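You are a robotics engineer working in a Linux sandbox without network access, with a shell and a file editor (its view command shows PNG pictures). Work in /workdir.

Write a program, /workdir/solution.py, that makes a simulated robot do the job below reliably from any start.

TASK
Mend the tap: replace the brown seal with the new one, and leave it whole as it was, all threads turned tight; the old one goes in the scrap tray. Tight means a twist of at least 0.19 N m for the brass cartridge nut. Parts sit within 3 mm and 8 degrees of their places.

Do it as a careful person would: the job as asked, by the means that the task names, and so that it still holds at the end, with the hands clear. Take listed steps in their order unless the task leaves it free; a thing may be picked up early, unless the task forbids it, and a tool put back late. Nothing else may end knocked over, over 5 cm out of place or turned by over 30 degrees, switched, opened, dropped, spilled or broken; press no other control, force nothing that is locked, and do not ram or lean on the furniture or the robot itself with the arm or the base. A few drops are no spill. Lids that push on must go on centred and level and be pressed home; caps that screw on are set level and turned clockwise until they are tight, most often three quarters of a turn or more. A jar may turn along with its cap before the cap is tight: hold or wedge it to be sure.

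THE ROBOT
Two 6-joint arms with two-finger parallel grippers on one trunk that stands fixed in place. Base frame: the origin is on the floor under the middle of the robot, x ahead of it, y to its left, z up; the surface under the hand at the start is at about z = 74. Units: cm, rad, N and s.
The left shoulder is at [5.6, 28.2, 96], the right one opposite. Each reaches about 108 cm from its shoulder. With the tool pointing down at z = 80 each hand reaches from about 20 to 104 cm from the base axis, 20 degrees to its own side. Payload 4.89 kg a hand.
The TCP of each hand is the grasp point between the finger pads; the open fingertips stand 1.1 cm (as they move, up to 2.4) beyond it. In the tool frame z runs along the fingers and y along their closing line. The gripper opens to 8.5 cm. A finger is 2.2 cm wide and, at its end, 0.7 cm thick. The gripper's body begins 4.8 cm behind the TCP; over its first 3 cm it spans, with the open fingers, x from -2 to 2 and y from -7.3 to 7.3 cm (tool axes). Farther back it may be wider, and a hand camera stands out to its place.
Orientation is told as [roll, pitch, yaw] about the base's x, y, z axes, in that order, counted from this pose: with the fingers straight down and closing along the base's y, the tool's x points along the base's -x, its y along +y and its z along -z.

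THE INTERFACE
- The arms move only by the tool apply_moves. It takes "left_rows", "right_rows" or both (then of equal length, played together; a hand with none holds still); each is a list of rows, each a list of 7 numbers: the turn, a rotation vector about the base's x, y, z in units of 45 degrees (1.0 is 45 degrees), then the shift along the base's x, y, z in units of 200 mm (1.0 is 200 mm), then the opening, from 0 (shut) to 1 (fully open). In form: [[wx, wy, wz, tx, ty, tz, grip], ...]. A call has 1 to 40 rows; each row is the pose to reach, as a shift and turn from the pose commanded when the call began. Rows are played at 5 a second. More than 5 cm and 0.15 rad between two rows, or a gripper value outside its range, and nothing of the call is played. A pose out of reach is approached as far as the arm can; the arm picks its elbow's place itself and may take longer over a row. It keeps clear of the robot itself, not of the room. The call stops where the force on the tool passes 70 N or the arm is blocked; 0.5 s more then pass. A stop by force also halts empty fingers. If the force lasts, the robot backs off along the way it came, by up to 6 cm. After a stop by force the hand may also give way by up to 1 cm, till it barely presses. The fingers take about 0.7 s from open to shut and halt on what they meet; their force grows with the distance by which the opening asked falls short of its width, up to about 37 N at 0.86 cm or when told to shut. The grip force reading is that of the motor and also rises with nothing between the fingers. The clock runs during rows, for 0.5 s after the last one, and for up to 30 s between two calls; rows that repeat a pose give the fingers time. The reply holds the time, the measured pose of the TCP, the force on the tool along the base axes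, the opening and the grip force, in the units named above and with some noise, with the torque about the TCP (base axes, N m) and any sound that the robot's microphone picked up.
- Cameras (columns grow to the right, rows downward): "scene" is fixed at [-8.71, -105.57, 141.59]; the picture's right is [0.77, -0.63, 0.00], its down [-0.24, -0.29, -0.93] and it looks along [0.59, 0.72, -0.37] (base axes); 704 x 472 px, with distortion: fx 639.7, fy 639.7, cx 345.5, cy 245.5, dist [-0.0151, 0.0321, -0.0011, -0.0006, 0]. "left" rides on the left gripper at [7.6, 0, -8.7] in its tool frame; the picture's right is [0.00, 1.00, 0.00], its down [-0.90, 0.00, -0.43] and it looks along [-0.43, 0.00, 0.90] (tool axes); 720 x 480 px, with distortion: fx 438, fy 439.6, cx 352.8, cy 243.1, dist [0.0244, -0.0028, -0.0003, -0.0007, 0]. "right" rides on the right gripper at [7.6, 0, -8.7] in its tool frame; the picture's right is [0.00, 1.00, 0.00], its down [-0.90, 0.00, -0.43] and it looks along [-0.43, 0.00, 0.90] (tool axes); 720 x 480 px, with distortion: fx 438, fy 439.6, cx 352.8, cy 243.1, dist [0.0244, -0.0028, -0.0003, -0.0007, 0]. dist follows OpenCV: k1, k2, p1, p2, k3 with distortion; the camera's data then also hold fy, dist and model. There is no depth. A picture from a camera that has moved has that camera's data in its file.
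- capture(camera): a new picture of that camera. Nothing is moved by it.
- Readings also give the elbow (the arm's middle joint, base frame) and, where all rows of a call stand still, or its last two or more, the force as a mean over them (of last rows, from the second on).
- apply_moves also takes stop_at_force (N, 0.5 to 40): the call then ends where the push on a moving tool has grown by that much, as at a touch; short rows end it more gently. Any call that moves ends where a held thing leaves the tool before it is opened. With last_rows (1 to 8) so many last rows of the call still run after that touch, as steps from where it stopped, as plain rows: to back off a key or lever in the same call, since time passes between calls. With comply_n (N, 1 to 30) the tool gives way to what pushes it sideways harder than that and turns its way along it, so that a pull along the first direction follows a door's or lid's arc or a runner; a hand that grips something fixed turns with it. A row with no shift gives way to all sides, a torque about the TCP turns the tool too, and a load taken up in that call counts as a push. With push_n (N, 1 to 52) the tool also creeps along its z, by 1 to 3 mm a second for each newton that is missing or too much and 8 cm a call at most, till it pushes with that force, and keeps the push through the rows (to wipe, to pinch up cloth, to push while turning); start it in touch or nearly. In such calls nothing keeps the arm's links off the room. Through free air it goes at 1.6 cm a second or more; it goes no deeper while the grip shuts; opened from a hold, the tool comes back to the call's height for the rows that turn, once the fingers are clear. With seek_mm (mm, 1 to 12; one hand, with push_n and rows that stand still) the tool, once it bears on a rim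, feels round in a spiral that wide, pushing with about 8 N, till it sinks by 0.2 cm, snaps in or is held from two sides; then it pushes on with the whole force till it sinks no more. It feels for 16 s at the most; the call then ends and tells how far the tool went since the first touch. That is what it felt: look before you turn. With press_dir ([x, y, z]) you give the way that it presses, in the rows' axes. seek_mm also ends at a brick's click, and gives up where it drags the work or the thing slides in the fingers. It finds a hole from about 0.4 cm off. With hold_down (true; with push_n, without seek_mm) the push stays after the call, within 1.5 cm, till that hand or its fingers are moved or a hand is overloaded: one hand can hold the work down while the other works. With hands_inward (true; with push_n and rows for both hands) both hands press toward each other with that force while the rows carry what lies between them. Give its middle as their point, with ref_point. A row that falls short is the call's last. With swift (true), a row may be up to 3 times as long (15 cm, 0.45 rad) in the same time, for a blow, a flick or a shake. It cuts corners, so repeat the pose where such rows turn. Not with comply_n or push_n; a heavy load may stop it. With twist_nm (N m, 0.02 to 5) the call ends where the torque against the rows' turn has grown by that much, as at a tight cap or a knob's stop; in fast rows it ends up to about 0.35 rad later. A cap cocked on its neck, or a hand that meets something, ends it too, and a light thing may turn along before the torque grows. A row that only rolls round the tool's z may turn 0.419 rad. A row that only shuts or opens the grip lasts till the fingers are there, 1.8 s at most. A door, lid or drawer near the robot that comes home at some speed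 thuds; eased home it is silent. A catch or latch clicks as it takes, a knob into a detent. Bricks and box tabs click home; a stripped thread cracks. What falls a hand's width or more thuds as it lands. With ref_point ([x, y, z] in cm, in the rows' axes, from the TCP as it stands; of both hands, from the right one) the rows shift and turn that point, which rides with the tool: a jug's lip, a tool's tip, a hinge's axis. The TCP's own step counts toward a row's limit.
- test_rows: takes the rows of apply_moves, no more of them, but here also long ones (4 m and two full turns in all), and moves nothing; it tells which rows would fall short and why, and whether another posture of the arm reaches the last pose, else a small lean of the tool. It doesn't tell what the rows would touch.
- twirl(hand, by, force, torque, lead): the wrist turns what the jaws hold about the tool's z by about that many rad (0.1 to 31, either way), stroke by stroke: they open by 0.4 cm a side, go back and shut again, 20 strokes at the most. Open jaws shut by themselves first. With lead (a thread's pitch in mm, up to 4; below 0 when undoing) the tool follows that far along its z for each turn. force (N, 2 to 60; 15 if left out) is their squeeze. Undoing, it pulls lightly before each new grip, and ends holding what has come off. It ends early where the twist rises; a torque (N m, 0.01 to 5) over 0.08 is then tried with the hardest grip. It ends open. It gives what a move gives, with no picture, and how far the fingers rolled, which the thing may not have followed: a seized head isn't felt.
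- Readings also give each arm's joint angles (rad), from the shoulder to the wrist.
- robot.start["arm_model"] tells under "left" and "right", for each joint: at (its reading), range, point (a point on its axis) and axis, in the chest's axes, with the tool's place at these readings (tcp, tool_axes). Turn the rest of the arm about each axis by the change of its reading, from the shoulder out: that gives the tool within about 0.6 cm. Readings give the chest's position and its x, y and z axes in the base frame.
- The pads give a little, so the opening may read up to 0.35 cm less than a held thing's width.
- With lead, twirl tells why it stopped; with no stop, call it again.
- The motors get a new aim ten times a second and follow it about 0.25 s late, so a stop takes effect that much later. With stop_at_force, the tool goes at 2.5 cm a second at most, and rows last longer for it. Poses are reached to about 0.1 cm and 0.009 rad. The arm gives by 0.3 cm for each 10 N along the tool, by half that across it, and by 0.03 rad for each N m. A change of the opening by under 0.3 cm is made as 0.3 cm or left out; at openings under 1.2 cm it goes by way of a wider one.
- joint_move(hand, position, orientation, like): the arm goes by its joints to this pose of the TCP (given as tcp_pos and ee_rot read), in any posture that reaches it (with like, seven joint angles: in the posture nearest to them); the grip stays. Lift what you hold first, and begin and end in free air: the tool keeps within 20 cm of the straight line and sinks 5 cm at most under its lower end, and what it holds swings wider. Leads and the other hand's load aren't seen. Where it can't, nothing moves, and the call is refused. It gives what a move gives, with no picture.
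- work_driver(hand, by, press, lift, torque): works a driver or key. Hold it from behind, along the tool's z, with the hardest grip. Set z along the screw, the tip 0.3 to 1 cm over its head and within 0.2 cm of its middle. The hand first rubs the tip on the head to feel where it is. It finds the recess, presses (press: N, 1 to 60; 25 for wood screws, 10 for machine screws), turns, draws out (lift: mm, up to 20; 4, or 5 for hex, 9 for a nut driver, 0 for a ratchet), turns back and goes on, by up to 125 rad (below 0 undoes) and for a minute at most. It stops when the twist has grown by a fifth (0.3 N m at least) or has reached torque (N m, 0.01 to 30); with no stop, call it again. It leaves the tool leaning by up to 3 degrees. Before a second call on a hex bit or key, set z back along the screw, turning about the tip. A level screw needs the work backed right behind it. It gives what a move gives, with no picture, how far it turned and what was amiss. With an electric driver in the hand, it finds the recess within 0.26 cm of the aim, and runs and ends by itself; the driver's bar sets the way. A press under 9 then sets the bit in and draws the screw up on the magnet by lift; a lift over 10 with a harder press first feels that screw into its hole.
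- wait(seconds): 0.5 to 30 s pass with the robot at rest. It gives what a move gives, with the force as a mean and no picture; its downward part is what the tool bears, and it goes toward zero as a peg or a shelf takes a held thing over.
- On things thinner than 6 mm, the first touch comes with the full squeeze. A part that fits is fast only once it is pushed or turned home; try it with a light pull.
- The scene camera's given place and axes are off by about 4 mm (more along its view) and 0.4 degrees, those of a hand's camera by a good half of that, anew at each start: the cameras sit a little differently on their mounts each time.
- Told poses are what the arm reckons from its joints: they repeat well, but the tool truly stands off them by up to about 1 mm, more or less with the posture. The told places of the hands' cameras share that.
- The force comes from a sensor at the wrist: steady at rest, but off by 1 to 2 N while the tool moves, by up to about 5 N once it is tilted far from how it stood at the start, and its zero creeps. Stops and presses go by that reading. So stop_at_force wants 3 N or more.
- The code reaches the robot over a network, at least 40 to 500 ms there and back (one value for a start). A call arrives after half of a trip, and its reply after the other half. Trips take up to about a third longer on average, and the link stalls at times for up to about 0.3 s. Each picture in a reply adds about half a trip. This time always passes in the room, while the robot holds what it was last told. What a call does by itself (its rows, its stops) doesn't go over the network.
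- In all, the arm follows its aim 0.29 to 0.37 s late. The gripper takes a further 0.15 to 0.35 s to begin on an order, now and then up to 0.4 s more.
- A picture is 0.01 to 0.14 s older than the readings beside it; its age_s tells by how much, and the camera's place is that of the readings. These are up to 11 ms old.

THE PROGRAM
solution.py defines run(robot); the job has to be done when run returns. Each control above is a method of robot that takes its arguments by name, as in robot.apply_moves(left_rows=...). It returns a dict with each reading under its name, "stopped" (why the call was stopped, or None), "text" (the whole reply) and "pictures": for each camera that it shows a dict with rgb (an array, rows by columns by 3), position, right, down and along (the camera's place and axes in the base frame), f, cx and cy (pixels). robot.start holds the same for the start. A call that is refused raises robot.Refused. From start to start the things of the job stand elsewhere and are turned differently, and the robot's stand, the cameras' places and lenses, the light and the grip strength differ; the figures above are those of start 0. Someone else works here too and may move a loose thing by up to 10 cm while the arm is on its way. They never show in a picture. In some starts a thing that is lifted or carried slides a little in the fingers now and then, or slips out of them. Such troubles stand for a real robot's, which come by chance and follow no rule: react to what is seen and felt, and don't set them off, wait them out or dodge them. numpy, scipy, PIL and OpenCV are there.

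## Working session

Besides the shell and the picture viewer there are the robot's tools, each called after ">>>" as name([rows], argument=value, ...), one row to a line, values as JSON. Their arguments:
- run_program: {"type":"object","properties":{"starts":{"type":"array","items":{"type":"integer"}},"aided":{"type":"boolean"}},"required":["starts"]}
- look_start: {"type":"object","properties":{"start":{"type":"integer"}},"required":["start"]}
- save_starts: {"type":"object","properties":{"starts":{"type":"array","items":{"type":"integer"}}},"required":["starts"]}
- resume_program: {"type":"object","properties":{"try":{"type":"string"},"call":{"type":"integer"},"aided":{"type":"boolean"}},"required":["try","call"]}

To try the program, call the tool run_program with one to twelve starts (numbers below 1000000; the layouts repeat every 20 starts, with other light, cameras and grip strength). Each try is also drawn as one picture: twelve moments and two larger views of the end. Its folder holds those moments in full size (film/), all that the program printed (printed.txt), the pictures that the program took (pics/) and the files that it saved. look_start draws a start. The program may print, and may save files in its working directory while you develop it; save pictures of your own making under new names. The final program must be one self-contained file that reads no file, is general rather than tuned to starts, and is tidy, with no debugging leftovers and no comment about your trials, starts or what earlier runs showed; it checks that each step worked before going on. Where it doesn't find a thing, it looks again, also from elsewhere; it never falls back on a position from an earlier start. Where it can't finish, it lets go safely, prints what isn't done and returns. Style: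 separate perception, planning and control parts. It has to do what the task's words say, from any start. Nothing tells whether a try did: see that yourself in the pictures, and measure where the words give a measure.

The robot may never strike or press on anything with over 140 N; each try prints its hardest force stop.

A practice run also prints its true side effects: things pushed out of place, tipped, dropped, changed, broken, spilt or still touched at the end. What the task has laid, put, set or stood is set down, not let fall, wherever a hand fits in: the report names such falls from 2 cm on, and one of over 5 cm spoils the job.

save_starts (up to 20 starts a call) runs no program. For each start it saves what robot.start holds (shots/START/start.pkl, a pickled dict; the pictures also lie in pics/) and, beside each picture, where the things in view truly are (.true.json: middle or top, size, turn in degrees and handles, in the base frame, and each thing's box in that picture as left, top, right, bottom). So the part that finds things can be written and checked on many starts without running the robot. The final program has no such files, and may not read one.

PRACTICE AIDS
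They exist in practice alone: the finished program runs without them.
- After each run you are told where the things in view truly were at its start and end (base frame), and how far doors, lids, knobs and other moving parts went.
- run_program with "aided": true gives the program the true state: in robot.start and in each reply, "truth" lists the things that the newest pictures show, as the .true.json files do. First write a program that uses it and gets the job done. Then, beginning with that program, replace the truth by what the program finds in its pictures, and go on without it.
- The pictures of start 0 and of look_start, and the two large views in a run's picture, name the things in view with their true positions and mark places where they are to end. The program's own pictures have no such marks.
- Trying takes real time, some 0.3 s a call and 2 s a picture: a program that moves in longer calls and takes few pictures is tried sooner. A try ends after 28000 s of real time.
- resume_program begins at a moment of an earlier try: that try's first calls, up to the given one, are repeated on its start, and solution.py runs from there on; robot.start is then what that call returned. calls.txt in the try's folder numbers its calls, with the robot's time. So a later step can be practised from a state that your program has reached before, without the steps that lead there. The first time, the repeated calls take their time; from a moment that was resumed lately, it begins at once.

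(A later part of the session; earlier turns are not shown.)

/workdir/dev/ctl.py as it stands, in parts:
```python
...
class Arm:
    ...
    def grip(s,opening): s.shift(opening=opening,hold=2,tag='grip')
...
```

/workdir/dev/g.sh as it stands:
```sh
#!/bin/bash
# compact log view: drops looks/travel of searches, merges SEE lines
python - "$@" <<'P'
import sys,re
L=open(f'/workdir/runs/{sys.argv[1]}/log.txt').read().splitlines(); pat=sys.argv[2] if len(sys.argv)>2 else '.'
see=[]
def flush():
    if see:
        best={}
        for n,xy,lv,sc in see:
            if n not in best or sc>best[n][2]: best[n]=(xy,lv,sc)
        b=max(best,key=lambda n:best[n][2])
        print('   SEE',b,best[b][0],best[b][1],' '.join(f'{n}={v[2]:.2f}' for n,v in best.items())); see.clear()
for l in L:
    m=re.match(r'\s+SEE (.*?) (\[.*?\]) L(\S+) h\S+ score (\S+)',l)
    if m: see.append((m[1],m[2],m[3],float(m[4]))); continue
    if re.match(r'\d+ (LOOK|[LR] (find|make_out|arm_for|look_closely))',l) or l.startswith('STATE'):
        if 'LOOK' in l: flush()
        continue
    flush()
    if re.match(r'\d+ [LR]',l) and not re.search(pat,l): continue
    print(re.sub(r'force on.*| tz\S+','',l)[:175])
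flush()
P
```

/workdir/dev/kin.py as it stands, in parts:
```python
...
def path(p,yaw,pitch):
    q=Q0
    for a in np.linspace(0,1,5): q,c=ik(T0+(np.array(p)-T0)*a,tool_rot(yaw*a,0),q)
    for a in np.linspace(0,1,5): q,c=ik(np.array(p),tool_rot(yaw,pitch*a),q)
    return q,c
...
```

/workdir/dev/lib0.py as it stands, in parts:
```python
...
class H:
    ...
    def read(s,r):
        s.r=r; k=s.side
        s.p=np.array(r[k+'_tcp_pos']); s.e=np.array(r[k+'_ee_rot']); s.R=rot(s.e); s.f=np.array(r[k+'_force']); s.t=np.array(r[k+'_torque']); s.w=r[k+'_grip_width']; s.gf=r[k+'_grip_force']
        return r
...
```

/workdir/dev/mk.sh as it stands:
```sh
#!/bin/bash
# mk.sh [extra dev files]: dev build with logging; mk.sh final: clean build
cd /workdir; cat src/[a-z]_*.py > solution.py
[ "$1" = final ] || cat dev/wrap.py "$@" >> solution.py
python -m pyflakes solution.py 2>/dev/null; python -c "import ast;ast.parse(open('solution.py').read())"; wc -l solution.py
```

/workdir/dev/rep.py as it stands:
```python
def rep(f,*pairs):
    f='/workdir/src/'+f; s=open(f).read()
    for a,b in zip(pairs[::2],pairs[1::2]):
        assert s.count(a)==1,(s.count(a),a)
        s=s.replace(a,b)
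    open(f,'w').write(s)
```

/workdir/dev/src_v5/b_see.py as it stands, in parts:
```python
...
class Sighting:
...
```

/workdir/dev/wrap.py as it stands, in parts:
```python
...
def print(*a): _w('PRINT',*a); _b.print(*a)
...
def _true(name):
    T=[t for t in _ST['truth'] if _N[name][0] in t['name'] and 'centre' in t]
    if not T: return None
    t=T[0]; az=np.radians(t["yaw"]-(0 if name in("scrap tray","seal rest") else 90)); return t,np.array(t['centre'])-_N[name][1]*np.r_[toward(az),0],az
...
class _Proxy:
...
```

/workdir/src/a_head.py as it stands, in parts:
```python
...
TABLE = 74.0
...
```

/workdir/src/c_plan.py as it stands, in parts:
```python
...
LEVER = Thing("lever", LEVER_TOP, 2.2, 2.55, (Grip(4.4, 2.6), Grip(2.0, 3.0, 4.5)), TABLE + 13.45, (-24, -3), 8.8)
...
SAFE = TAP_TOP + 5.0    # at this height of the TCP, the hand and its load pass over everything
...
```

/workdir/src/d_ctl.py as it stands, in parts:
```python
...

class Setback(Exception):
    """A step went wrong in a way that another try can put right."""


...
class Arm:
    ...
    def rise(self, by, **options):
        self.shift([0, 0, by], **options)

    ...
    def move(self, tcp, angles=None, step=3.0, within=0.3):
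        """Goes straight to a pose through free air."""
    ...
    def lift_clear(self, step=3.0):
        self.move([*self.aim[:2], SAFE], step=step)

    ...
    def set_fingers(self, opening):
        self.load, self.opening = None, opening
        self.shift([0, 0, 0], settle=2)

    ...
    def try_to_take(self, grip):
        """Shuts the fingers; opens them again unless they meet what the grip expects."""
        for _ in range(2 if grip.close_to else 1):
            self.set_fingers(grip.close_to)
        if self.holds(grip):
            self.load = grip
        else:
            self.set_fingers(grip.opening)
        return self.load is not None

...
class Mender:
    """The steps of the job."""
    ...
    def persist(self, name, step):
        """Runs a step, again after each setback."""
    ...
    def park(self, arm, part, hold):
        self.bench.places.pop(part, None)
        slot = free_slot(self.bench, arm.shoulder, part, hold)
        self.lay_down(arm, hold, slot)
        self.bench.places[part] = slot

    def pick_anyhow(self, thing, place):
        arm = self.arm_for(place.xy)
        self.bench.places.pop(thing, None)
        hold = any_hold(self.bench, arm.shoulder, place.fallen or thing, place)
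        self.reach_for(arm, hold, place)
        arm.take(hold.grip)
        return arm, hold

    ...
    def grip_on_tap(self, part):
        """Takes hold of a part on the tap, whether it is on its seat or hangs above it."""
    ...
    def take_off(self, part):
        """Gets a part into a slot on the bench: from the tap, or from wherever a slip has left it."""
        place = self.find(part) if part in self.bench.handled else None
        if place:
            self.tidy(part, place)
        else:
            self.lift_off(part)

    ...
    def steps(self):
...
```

View /workdir/runs/060_start141/film.png

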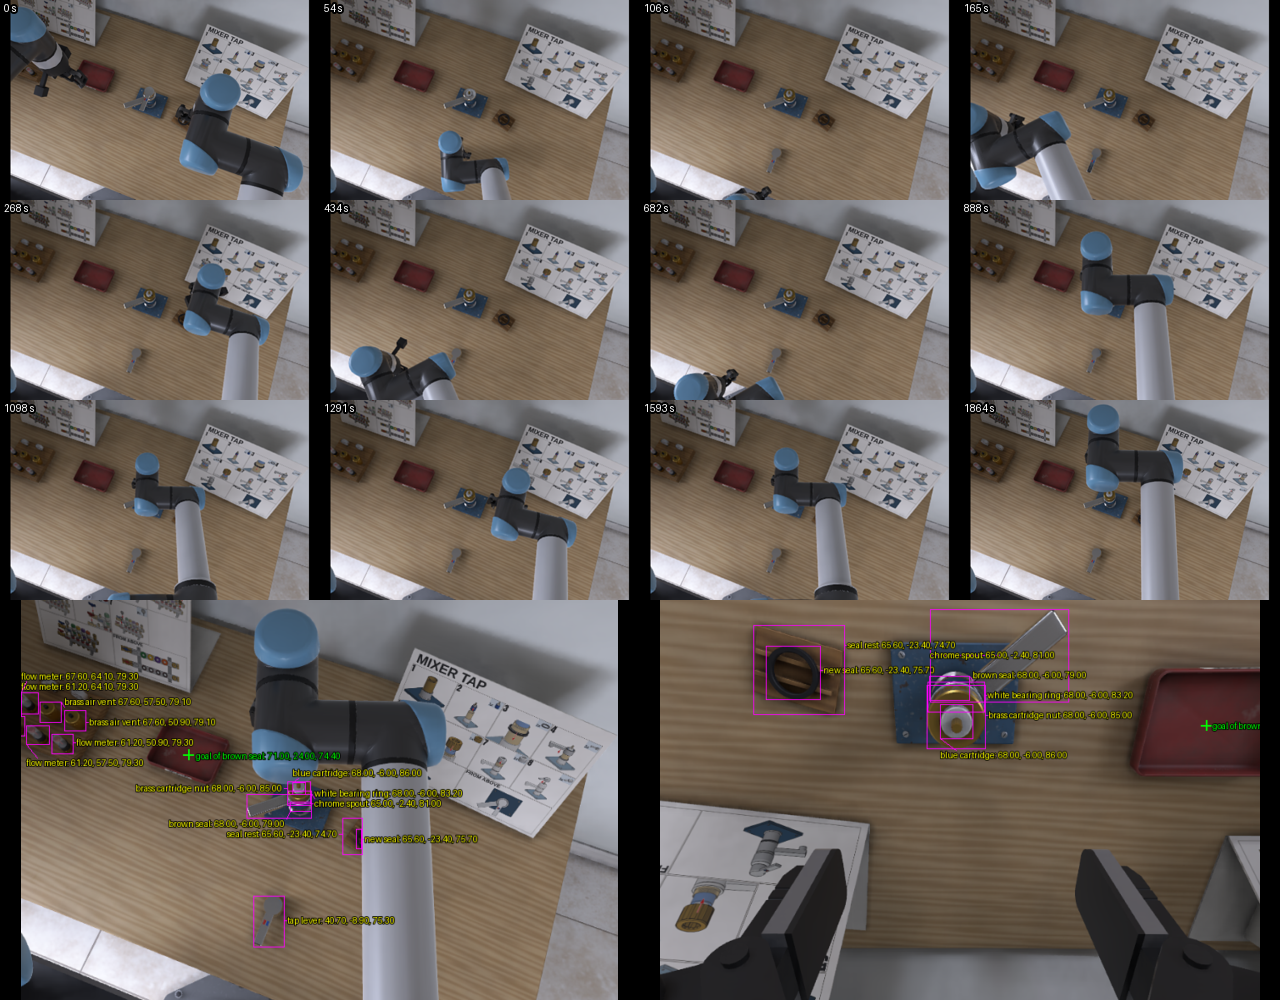

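```bash
cd /workdir && grep -A6 'drop' runs/060_start141/log.txt | cut -c1-250 | head -12; grep -E 'SEE dome.* err' runs/060_start141/log.txt | head; dev/g.sh 060_start144 'pick_anyhow|reach_for|carry|lay_down' | sed -n '/drop. .70/,$p' | head -40
```

```text
PRINT [drop] [59.0, 0.0, 95.0]
35 R lay_down 83.7 p[40.04, 13.08, 95.0] e[0.01, 0.0, 0.0] f[-0.1, 0.1, -0.1] tz0.01 a0.0 w7.16 g0.1 [2.9, 17.3, 7.4] T90 Y89 in[37.14, 3.61, 87.63]  heard: thud, thud
36 R lay_down 85.7 p[40.03, 13.09, 95.0] e[-0.0, -0.0, 0.0] f[-0.4, 0.0, -0.5] tz0.01 a7.6 w7.68 g0.1 [2.9, 17.3, 7.4] T90 Y89 in[37.48, 4.38, 87.44]  
PRINT Trying again to take off the dome: it slipped out of the fingers.
37 R find 88.6 p[54.01, -5.87, 104.99] e[0.0, -0.0, 0.0] f[0.5, 0.6, -0.3] tz0.02 a8.5 w8.53 g0.0 [2.9, 17.3, 7.4] T90 Y89 in[51.31, 22.88, 97.56]  
38 LOOK take_off>find
  SEE dome [69.63, -1.02] L74.5 h-133.9 score 0.26 err[66.73, -18.32] -42.9 T90 z7.4
  SEE dome [69.63, -1.02] L74.5 h-133.9 score 0.26 err[66.73, -18.32] -42.9 T90 z7.4
  SEE dome [28.37, -16.58] L74.5 h-176.5 score 0.21 err[25.47, -33.88] -85.5 T90 z7.4
  SEE dome [24.77, -17.87] L74.0 h-157.9 score 0.17 err[21.87, -35.17] -66.9 T90 z7.4
  SEE dome [69.17, -1.13] L74.5 h16.3 score 0.24 err[66.27, -18.43] -72.7 T90 z7.4
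  SEE dome [75.67, -30.41] L75.4 h-163.6 score 0.34 err[72.77, -47.71] -72.6 T90 z7.4
  SEE dome [62.55, -4.55] L74.5 h-151.8 score 0.22 err[59.65, -21.85] -60.8 T90 z7.4
  SEE dome [64.8, 21.2] L74.5 h-158.7 score 0.21 err[61.9, 3.9] -67.7 T90 z7.4
  SEE dome [24.97, -5.79] L74.0 h-156.1 score 0.17 err[22.07, -23.09] -65.1 T90 z7.4
  SEE dome [64.07, -8.26] L74.5 h-137.0 score 0.20 err[61.17, -25.56] -46.0 T90 z7.4
  SEE dome [63.91, -3.55] L74.5 h-73.3 score 0.25 err[61.01, -20.85] 17.7 T90 z7.4
PRINT [drop] [70.0, 15.0, 95.0]
156 L carry_seal_off 330.1 p[70.99, 23.85, 95.06] e[-0.0, 0.7, 1.57] f[-0.5, -0.9, -0.1] a3.2 w6.85 g0.1 [70.8, 17.8, 75.9] T26 Y177 in[-7.75, 0.22, 18.54]  heard: thud
157 L carry_seal_off 331.7 p[70.99, 23.85, 95.06] e[-0.0, 0.7, 1.57] f[-0.6, -0.7, -0.2] a7.3 w7.33 g0.1 [70.8, 17.8, 75.9] T26 Y177 in[-7.75, 0.22, 18.54]  
PRINT Trying again to put the old seal in the scrap tray: it slipped out of the fingers.
   SEE scrap tray [70.93, 24.15] 74.0 scrap tray=0.93
   SEE old seal [71.93, -26.76] 74.5 old seal=0.34
   SEE old seal [51.79, -15.99] 74.5 old seal=0.25
   SEE old seal [71.95, -26.55] 74.5 old seal=0.20
   SEE old seal [71.28, 17.53] 74.5 old seal=0.52
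   SEE old seal [71.11, 17.78] 74.4 old seal=0.69
175 L reach_for 372.2 p[71.11, 17.84, 81.04] e[0.0, 0.0, 0.01] f[0.2, -0.1, -0.2] a7.3 w7.33 g0.0 [70.8, 17.8, 75.9] T26 Y177 in[0.31, -0.05, 5.14]  
176 L reach_for 374.8 p[71.13, 17.78, 76.58] e[0.0, 0.0, 0.01] f[0.2, 0.1, 0.3] a7.3 w7.33 g0.1 [70.8, 17.8, 75.9] T26 Y177 in[0.33, 0.02, 0.68]  
177 L pick_anyhow 376.9 p[71.16, 17.77, 76.8] e[0.0, 0.0, 0.01] f[0.7, 0.3, 0.5] a3.2 w3.17 g0.1 [70.2, 19.0, 77.0] T90 Y91 in[0.95, 1.24, -0.2] SR 2  held thing left the tool
178 L pick_anyhow 378.2 p[71.16, 17.78, 76.81] e[0.0, -0.0, 0.01] f[-0.1, 0.2, -0.1] a3.2 w3.17 g0.1 [70.2, 19.0, 77.0] T90 Y91 in[0.95, 1.23, -0.19]  
179 L pick_anyhow 380.0 p[71.17, 17.77, 76.81] e[0.0, -0.0, 0.01] f[0.2, 0.3, -0.5] a7.3 w7.33 g0.0 [70.2, 19.0, 77.0] T90 Y91 in[0.96, 1.24, -0.19]  
PRINT Trying again to put the old seal in the scrap tray: the fingers did not find it.
   SEE scrap tray [70.87, 25.17] 74.0 scrap tray=0.99
   SEE scrap tray [70.86, 25.13] 74.0 scrap tray=0.99
   SEE old seal [72.0, -26.65] 74.5 old seal=0.36
   SEE old seal [56.07, -16.11] 74.5 old seal=0.25
   SEE old seal [71.81, -26.67] 74.5 old seal=0.24
   SEE old seal [66.88, 18.75] 74.5 old seal=0.21
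   SEE old seal [64.77, 14.39] 74.5 old seal=0.27
   SEE old seal [67.0, 18.83] 74.5 old seal=0.21
   SEE old seal [72.82, -27.84] 74.5 old seal=0.25
   SEE old seal [71.77, -26.65] 74.5 old seal=0.24
   SEE old seal [69.37, -28.09] 74.5 old seal=0.28
   SEE old seal [67.98, -18.88] 74.5 old seal=0.21
PRINT Trying again to put the old seal in the scrap tray: it is neither on the bench nor on the column.
   SEE scrap tray [70.89, 25.14] 74.0 scrap tray=0.99
   SEE old seal [71.95, -26.64] 74.5 old seal=0.38
   SEE old seal [74.86, -21.92] 75.4 old seal=0.23
   SEE old seal [56.06, -15.93] 74.5 old seal=0.26
   SEE old seal [71.69, -23.98] 74.5 old seal=0.20
   SEE old seal [66.87, 18.75] 74.5 old seal=0.21
   SEE old seal [66.45, 18.84] 74.5 old seal=0.26
   SEE old seal [66.98, 18.83] 74.5 old seal=0.22
   SEE old seal [72.74, -27.86] 74.5 old seal=0.25
   SEE old seal [73.45, -26.18] 74.5 old seal=0.23
   SEE old seal [68.84, -32.62] 74.5 old seal=0.19
```

```bash
cd /workdir && python - <<'E'
from PIL import Image
fs=['runs/060_start143/film.png','runs/060_start140/film.png','runs/060_start144/film.png']
W=Image.new('RGB',(1280,1200))
for i,f in enumerate(fs): W.paste(Image.open(f).crop((0,600,1280,1000)),(0,400*i))
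W.save('pics/a.png')
E
```

```text
(no output)
```

View /workdir/pics/a.png

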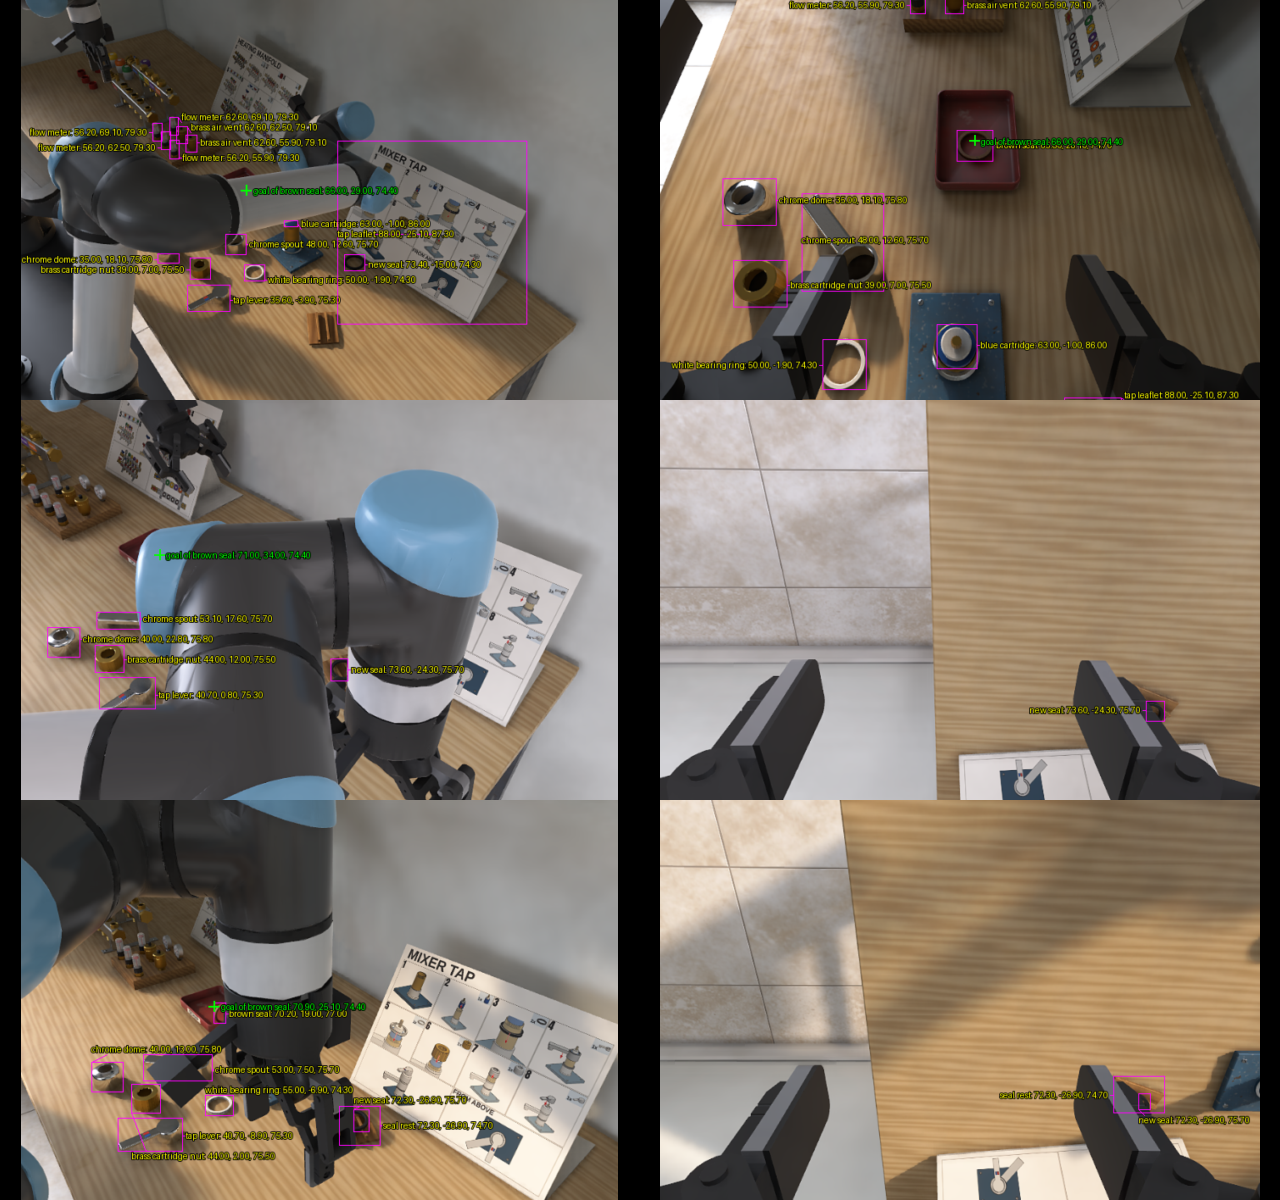

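```bash
cd /workdir && cat > dev/slips.py <<'E'
import sys,glob,re,os
for pre in sys.argv[1:]:
  for d in sorted(glob.glob(f'/workdir/runs/{pre}*')):
    if not os.path.exists(d+'/log.txt'): continue
    L=open(d+'/log.txt').read().splitlines()
    for i,l in enumerate(L):
        if l.startswith('PRINT Trying') and 'slipped' in l:
            if any('[drop]' in x for x in L[max(i-4,0):i]): continue
            M=[x for x in L[max(i-12,0):i] if re.match(r'\d+ [LR] ',x)]
            k=max(j for j,x in enumerate(M) if float(re.search(r' a(\S+) w',x)[1])<3.3 or j==0)
            def f(x):
                m=re.match(r'\d+ ([LR]) (\w+) \S+ p(\[.*?\]) .* w(\S+) g(\S+) (\[.*?\] T\d+)?',x); 
                r=lambda s:re.sub(r'\.\d+','',s or '')
                return m[2][:9],r(m[3]),m[4],r(m[6])
            a,b,c=f(M[k-1]),f(M[k]),f(M[-1])
            nx=[x for x in L[i:i+6] if re.match(r'\d+ [LR] ',x)]
            print(os.path.basename(d),re.sub(r'PRINT Trying again to |:.*| the| in the.*','',l)[:22],'|',b[0],a[1],'->',b[1],'w',b[2],'| was',a[3],'now',f(nx[0])[3] if nx else c[3], re.search(r'SR \d+',M[k])[0] if 'SR' in M[k] else '')
E
python dev/slips.py 03 04 05 06 2>&1 | cut -c1-190 | tail -70
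```

```text
041_start11 put back spout | put_on [47, 13, 77] -> [47, 13, 88] w 0.0 | was [50, 9, 75] T1 now [50, 9, 75] T1 SR 4
041_start9 take off nut | lift_off [63, -0, 88] -> [62, -0, 94] w 3.81 | was [63, -1, 86] T1 now [63, -0, 86] T7 SR 6
050_start1635 take off lever | lay_down [73, -5, 95] -> [48, -8, 95] w 3.24 | was [73, -5, 93] T0 now [48, -27, 75] T0 SR 10
051_start13 take off lever | hand_over [39, 54, 111] -> [39, -4, 123] w 2.72 | was [62, -10, 76] T11 now [62, -10, 76] T11 
058_start14 put back nut | lay_down [39, 54, 111] -> [44, 1, 95] w 1.76 | was [50, 0, 111] T55 now [54, 7, 75] T0 SR 13
058_start14 put back nut | lay_down [54, 7, 77] -> [54, 7, 94] w 3.85 | was [54, 7, 75] T0 now [53, 6, 75] T180 SR 7
058_start14 put back nut | hand_over [44, 1, 94] -> [49, -0, 112] w 3.85 | was [44, 1, 92] T0 now [44, 20, 75] T180 SR 8
058_start15 put back spout | put_on [57, 7, 77] -> [57, 7, 89] w 0.0 | was [61, 4, 75] T1 now [60, 5, 75] T1 SR 5
059_start0 put back lever | hand_over [51, -1, 76] -> [51, -1, 86] w 0.0 | was [53, 0, 75] T180 now [54, 0, 75] T180 SR 4
059_start0 put back lever | put_on [44, 0, 95] -> [61, 3, 95] w 0.0 | was [44, 0, 93] T2 now [61, 23, 75] T180 SR 6
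059_start0 put back lever | lay_down [43, 0, 94] -> [44, 0, 87] w 0.81 | was [43, 0, 93] T0 now [40, 0, 75] T0 SR 5
059_start1 put old seal | lay_down [68, 4, 76] -> [68, 4, 82] w 3.15 | was [68, 4, 74] T0 now [68, 4, 74] T0 SR 3
059_start1 put old seal | lay_down [68, 4, 76] -> [68, 4, 95] w 3.15 | was [68, 4, 74] T0 now [68, 4, 74] T0 
059_start1 put old seal | lay_down [68, 4, 76] -> [68, 4, 94] w 3.25 | was [68, 4, 74] T0 now [68, 4, 74] T0 
059_start10 take off lever | lay_down [62, 4, 94] -> [45, 1, 95] w 0.0 | was [63, 4, 93] T0 now [56, 3, 75] T17 SR 7
059_start10 put back nut | put_on [39, 12, 77] -> [39, 12, 90] w 2.2 | was [39, 12, 75] T0 now [38, 15, 75] T0 SR 5
059_start14 take off dome | lift_off [68, -5, 89] -> [68, -6, 92] w 1.51 | was [66, -5, 87] T36 now [65, -6, 87] T50 
059_start14 take off nut | lay_down [67, -6, 94] -> [62, -4, 95] w 0.43 | was [68, -6, 93] T0 now [38, 10, 76] T90 SR 6
059_start2 take off nut | lay_down [67, -0, 94] -> [45, 6, 94] w 0.0 | was [67, -1, 93] T0 now [51, -2, 75] T180 SR 21
059_start2 take off nut | hand_over [51, -2, 77] -> [51, -2, 91] w 1.16 | was [51, -2, 75] T180 now [51, -2, 75] T180 SR 5
059_start4 take off bearing ring | lay_down [54, -6, 95] -> [54, -6, 81] w 4.08 | was [54, -6, 93] T0 now [56, -9, 74] T0 SR 8
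059_start8 put old seal | lay_down [77, 26, 77] -> [77, 26, 95] w 3.16 | was [77, 26, 74] T0 now [77, 26, 74] T0 
059_start8 put old seal | lay_down [77, 26, 76] -> [77, 26, 95] w 3.16 | was [78, 27, 74] T0 now [78, 27, 74] T0 
059_start9 take off lever | lay_down [62, -1, 94] -> [38, -4, 94] w 3.28 | was [63, -1, 93] T0 now [26, -30, 75] T0 SR 10
060_start142 fit new seal | fit_new_s [59, -19, 95] -> [63, -10, 95] w 3.18 | was [59, -18, 93] T0 now [63, -20, 74] T170 SR 4
060_start142 fit new seal | lay_down [63, -20, 76] -> [63, -19, 92] w 3.15 | was [63, -20, 74] T169 now [61, -19, 75] T160 SR 7
060_start145 fit new seal | lay_down [58, -21, 77] -> [58, -21, 82] w 3.2 | was [58, -22, 75] T13 now [58, -22, 75] T13 SR 3
060_start147 take off dome | lay_down [40, 27, 81] -> [40, 28, 79] w 3.59 | was [40, 28, 80] T1 now [40, 27, 75] T0 SR 10
060_start147 fit new seal | carry_sea [68, 8, 87] -> [67, 8, 94] w 3.18 | was [68, 9, 86] T11 now [67, 9, 84] T16 SR 4
060_start149 put back lever | put_on [38, -3, 76] -> [38, -3, 87] w 3.32 | was [38, -3, 75] T0 now [40, -5, 75] T0 SR 5
060_start151 take off spout | lift_off [59, 2, 82] -> [59, 2, 84] w 0.0 | was [62, -1, 81] T1 now [63, -1, 81] T2 SR 8
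```

```bash
cd /workdir && cat > /tmp/e.py <<'E'
import sys,re; sys.path.insert(0,'dev')
from rep import rep
rep('d_ctl.py',
'''        for _ in range(2 if grip.close_to else 1):
            self.set_fingers(grip.close_to)
''','''        for _ in range(2 if grip.close_to else 1):
            self.set_fingers(grip.close_to or max(grip.width - BITE, 0.0))
''',
'''class Setback(Exception):''','''BITE = 0.9


class Setback(Exception):''')
E
python /tmp/e.py; cat > /tmp/x.py <<'E'

BITE=0.9
def run(robot):
    m=Mender(_Proxy(robot)); S=list(m.steps())
    m.persist(*S[0])
    _ST['watch']='lever'
    try: m.take_off(LEVER); print('no slip')
    except Setback as s: print('Trying again to x:',s); m.right.rise(1.0)
E
dev/mk.sh /tmp/x.py
```

```text
1318 solution.py
```

>>> run_program(starts=[9,10,1635], aided=true)

```text
start 9: the program ran to its end; ended at 49 s after 23 calls; force stops 0; side effects: none; picture: runs/061_start9/film.png
truly, at the start (base frame, cm): new seal middle [66.4, -29.7, 75.7], turned -87.0 degrees; chrome spout middle [60.0, 2.6, 81.0], turned -140.0 degrees; white bearing ring middle [63.0, -1.0, 83.2], turned -90.0 degrees; chrome dome middle [63.0, -1.0, 85.4], turned -90.0 degrees; tap lever middle [59.7, -1.0, 88.7], turned -90.0 degrees; brown seal middle [63.0, -1.0, 79.0], turned -90.0 degrees; scrap tray top [66.0, 29.0, 74.4], turned -90.0 degrees; tap leaflet middle [82.7, -25.7, 87.3], turned -93.0 degrees; seal rest middle [66.4, -29.7, 74.7], turned -87.0 degrees; scrap tray middle [66.0, 29.0, 75.2], turned -90.0 degrees; flow meter middle [56.2, 55.9, 79.3], turned -90.0 degrees; brass air vent middle [62.6, 55.9, 79.1], turned -90.0 degrees
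truly, at the end (base frame, cm): new seal middle [66.4, -29.7, 75.7], turned -87.0 degrees; chrome spout middle [60.0, 2.6, 81.0], turned -140.0 degrees; white bearing ring middle [63.0, -1.0, 83.2], turned -90.0 degrees; chrome dome middle [63.0, -1.0, 85.4], turned -90.0 degrees; blue cartridge middle [63.0, -1.0, 86.0], turned -90.0 degrees; tap lever middle [35.7, -4.1, 75.3], turned -90.0 degrees; brown seal middle [63.0, -1.0, 79.0], turned -90.0 degrees; scrap tray top [66.0, 29.0, 74.4], turned -90.0 degrees; flow meter middle [56.2, 55.9, 79.3], turned -90.0 degrees; flow meter middle [56.2, 62.5, 79.3], turned -90.0 degrees; seal rest middle [66.4, -29.7, 74.7], turned -87.0 degrees; brass air vent middle [62.6, 55.9, 79.1], turned -90.0 degrees; brass air vent middle [62.6, 62.5, 79.1], turned -90.0 degrees; scrap tray middle [66.0, 29.0, 75.2], turned -90.0 degrees; parts block middle [62.5, 62.5, 75.3], turned -90.0 degrees; dial thermometer middle [69.2, 58.5, 77.8], turned -90.0 degrees
no slip

start 10: the program ran to its end; ended at 47 s after 23 calls; force stops 0; side effects: none; picture: runs/061_start10/film.png
truly, at the start (base frame, cm): new seal middle [53.3, -14.1, 75.7], turned -93.0 degrees; chrome spout middle [60.0, 7.6, 81.0], turned -140.0 degrees; white bearing ring middle [63.0, 4.0, 83.2], turned -90.0 degrees; chrome dome middle [63.0, 4.0, 85.4], turned -90.0 degrees; tap lever middle [59.7, 4.0, 88.7], turned -90.0 degrees; brown seal middle [63.0, 4.0, 79.0], turned -90.0 degrees; scrap tray top [66.0, 34.0, 74.4], turned -90.0 degrees; seal rest middle [53.3, -14.1, 74.7], turned -93.0 degrees
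truly, at the end (base frame, cm): new seal middle [53.3, -14.1, 75.7], turned -93.0 degrees; chrome spout middle [60.0, 7.6, 81.0], turned -140.0 degrees; white bearing ring middle [63.0, 4.0, 83.2], turned -90.0 degrees; chrome dome middle [63.0, 4.0, 85.4], turned -90.0 degrees; blue cartridge middle [63.0, 4.0, 86.0], turned -90.0 degrees; tap lever middle [35.7, 1.1, 75.3], turned -91.0 degrees; brown seal middle [63.0, 4.0, 79.0], turned -90.0 degrees; scrap tray top [66.0, 34.0, 74.4], turned -90.0 degrees; seal rest middle [53.3, -14.1, 74.7], turned -93.0 degrees; flow meter middle [56.2, 60.9, 79.3], turned -90.0 degrees; flow meter middle [56.2, 67.5, 79.3], turned -90.0 degrees; brass air vent middle [62.6, 60.9, 79.1], turned -90.0 degrees; flow meter middle [56.2, 74.1, 79.3], turned -90.0 degrees; brass air vent middle [62.6, 67.5, 79.1], turned -90.0 degrees; scrap tray middle [66.0, 34.0, 75.2], turned -90.0 degrees; flow meter middle [62.6, 74.1, 79.3], turned -90.0 degrees
no slip

start 1635: the program ran to its end; ended at 53 s after 23 calls; force stops 0; side effects: none; picture: runs/061_start1635/film.png
truly, at the start (base frame, cm): new seal middle [60.5, -25.1, 75.7], turned -90.0 degrees; chrome spout middle [70.0, -2.4, 81.0], turned -140.0 degrees; white bearing ring middle [73.0, -5.9, 83.2], turned -90.0 degrees; chrome dome middle [73.0, -6.0, 85.4], turned -90.0 degrees; tap lever middle [69.7, -6.0, 88.7], turned -90.0 degrees; brown seal middle [73.0, -6.0, 79.0], turned -90.0 degrees; scrap tray top [76.0, 24.0, 74.4], turned -90.0 degrees; seal rest middle [60.5, -25.1, 74.7], turned -90.0 degrees; scrap tray middle [76.0, 24.0, 75.2], turned -90.0 degrees
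truly, at the end (base frame, cm): new seal middle [60.5, -25.1, 75.7], turned -90.0 degrees; chrome spout middle [70.0, -2.4, 81.0], turned -140.0 degrees; white bearing ring middle [73.0, -5.9, 83.2], turned -90.0 degrees; chrome dome middle [73.0, -6.0, 85.4], turned -90.0 degrees; blue cartridge middle [73.0, -6.0, 86.0], turned -90.0 degrees; tap lever middle [45.7, -8.9, 75.3], turned -91.0 degrees; brown seal middle [73.0, -6.0, 79.0], turned -90.0 degrees; scrap tray top [76.0, 24.0, 74.4], turned -90.0 degrees; seal rest middle [60.5, -25.1, 74.7], turned -90.0 degrees; flow meter middle [66.2, 57.5, 79.3], turned -90.0 degrees; flow meter middle [66.2, 50.9, 79.3], turned -90.0 degrees; flow meter middle [66.2, 64.1, 79.3], turned -90.0 degrees; scrap tray middle [76.0, 24.0, 75.2], turned -90.0 degrees
no slip
```

```bash
cd /workdir; python dev/slips.py 061; for r in runs/061*; do tail -7 $r/log.txt | cut -c1-220; done
```

```text
18 R lift_off 33.8 p[62.92, 4.05, 94.96] e[-0.0, -0.0, -0.0] f[0.7, -0.7, -1.7] tz-0.01 a3.5 w4.39 g28.3 [63.0, 4.0, 93.6] T0 Y-180 in[-0.08, -0.05, 1.36]  
19 R lay_down 36.8 p[38.89, 1.0, 94.99] e[0.0, 0.0, -0.01] f[0.0, -0.2, -1.7] tz-0.01 a3.5 w4.39 g28.5 [39.0, 1.0, 93.7] T0 Y-180 in[-0.11, -0.0, 1.29]  
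20 R lay_down 39.1 p[38.96, 1.03, 81.58] e[0.0, 0.0, -0.01] f[-0.3, -0.4, -0.9] tz0.01 a3.5 w4.39 g28.6 [39.0, 1.0, 80.2] T0 Y-180 in[-0.04, -0.03, 1.38]  
21 R lay_down 43.5 p[38.98, 1.08, 76.6] e[0.0, 0.0, -0.01] f[0.3, -0.4, 0.5] tz0.0 a3.5 w4.39 g28.5 [39.0, 1.1, 75.3] T0 Y-180 in[-0.02, 0.02, 1.3] SR 19  force on the tool changed by as much as was 
22 R lay_down 45.2 p[38.98, 1.08, 76.6] e[0.0, 0.0, -0.01] f[0.2, -0.3, 0.5] tz0.0 a6.4 w6.44 g0.1 [39.0, 1.04, 75.3] T0 Y179 in[-0.02, -0.04, 1.3]  
23 R lay_down 46.5 p[38.96, 1.05, 82.57] e[0.0, 0.0, -0.01] f[0.4, -0.5, -0.5] tz-0.03 a6.4 w6.44 g0.1 [39.0, 1.04, 75.3] T0 Y179 in[-0.05, -0.01, 7.27]  
PRINT no slip
18 R lift_off 39.7 p[72.98, -5.92, 94.97] e[-0.0, -0.0, -0.0] f[-0.6, 0.5, -1.3] tz0.0 a3.5 w4.39 g29.4 [73.0, -5.9, 93.6] T0 Y-180 in[-0.02, 0.03, 1.37]  
19 R lay_down 42.7 p[48.96, -8.97, 95.0] e[0.0, 0.0, -0.01] f[-0.3, 0.2, -0.7] tz0.0 a3.5 w4.39 g29.5 [49.0, -8.9, 93.6] T0 Y-180 in[-0.04, 0.06, 1.4]  
20 R lay_down 45.2 p[48.99, -8.92, 81.61] e[0.0, 0.0, -0.01] f[-0.6, 0.5, -0.9] tz0.02 a3.5 w4.39 g29.3 [49.0, -8.9, 80.2] T0 Y-180 in[-0.01, 0.01, 1.41]  
21 R lay_down 49.9 p[49.01, -8.93, 76.64] e[0.0, 0.0, -0.01] f[-0.5, 0.2, 0.9] tz0.02 a3.5 w4.39 g28.8 [49.0, -8.9, 75.3] T0 Y-180 in[0.01, 0.03, 1.34] SR 20  force on the tool changed by as much as was 
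22 R lay_down 51.8 p[49.01, -8.93, 76.64] e[0.0, 0.0, -0.01] f[-0.6, 0.0, 0.7] tz0.02 a6.4 w6.44 g0.1 [49.0, -8.96, 75.3] T0 Y179 in[0.01, -0.03, 1.34]  
23 R lay_down 53.4 p[48.97, -8.94, 82.66] e[0.0, 0.0, -0.01] f[0.2, -0.2, -0.2] tz-0.01 a6.4 w6.44 g0.0 [49.0, -8.96, 75.3] T0 Y179 in[-0.03, -0.03, 7.36]  
PRINT no slip
18 R lift_off 35.3 p[62.87, -1.07, 94.95] e[0.0, 0.0, -0.0] f[0.5, -0.3, -1.3] tz-0.02 a3.5 w4.4 g30.1 [63.0, -1.1, 93.7] T0 Y-180 in[-0.13, -0.03, 1.25]  
19 R lay_down 38.2 p[38.88, -4.07, 95.0] e[0.0, 0.0, -0.0] f[1.1, -0.4, -1.2] tz0.0 a3.5 w4.4 g30.3 [39.0, -4.1, 93.7] T0 Y-180 in[-0.12, -0.03, 1.3]  
20 R lay_down 40.6 p[38.89, -4.07, 81.59] e[0.0, 0.0, -0.0] f[0.5, -0.1, -0.6] tz0.01 a3.5 w4.4 g30.7 [39.0, -4.1, 80.3] T0 Y-180 in[-0.11, -0.03, 1.29]  
21 R lay_down 45.0 p[38.88, -4.05, 76.59] e[-0.0, 0.0, -0.0] f[0.5, 0.1, 0.3] tz0.01 a3.5 w4.4 g30.3 [39.0, -4.1, 75.3] T0 Y-180 in[-0.12, -0.05, 1.29] SR 19  force on the tool changed by as much as was 
22 R lay_down 47.0 p[38.88, -4.05, 76.59] e[-0.0, 0.0, -0.0] f[0.2, -0.1, 0.4] tz0.01 a6.4 w6.44 g0.2 [39.0, -4.1, 75.3] T0 Y-180 in[-0.12, -0.05, 1.29]  
23 R lay_down 48.4 p[38.86, -4.06, 82.63] e[-0.0, 0.0, -0.0] f[0.4, -0.1, -0.4] tz-0.02 a6.4 w6.44 g0.0 [39.0, -4.1, 75.3] T0 Y-180 in[-0.15, -0.03, 7.33]  
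PRINT no slip
```

```bash
cd /workdir && cat > /tmp/x.py <<'E'

import random as _r
def run(robot):
    global BITE
    m=Mender(_Proxy(robot)); S=list(m.steps()); rng=_r.Random(repr(robot.start['right_tcp_pos']))
    m.persist(*S[0]); b=m.bench; arm=m.right
    _ST['watch']='lever'
    BITE=rng.choice([5,0.9,0.4])
    hold=m.grip_on_tap(LEVER)
    for k in range(3):
        try:
            arm.lift_clear()
            for i in range(22):
                arm.move([*b.tap+((-26,-12)[i%2],-8),SAFE])
            print('BITE',BITE,'no slip'); m.park(arm,LEVER,hold)
        except Setback as s:
            print('BITE',BITE,'Trying again to x:',s,arm.tcp.round(1),_true('lever')[1].round(1),_true('lever')[0]['tilt'])
            t=_true('lever')
            if t[0]['tilt']>5 or t[1][2]>75.5 or t[1][2]<75: return
            b.places[LEVER]=Sighting(t[1][:2],TABLE,t[2],1.0)
        if k==2: return
        BITE={5:0.9,0.9:0.4,0.4:5}[BITE]
        t=_true('lever'); arm,hold=m.pick_anyhow(LEVER,Sighting(t[1][:2],TABLE,t[2],1.0))
E
dev/mk.sh /tmp/x.py
```

```text
1333 solution.py
```

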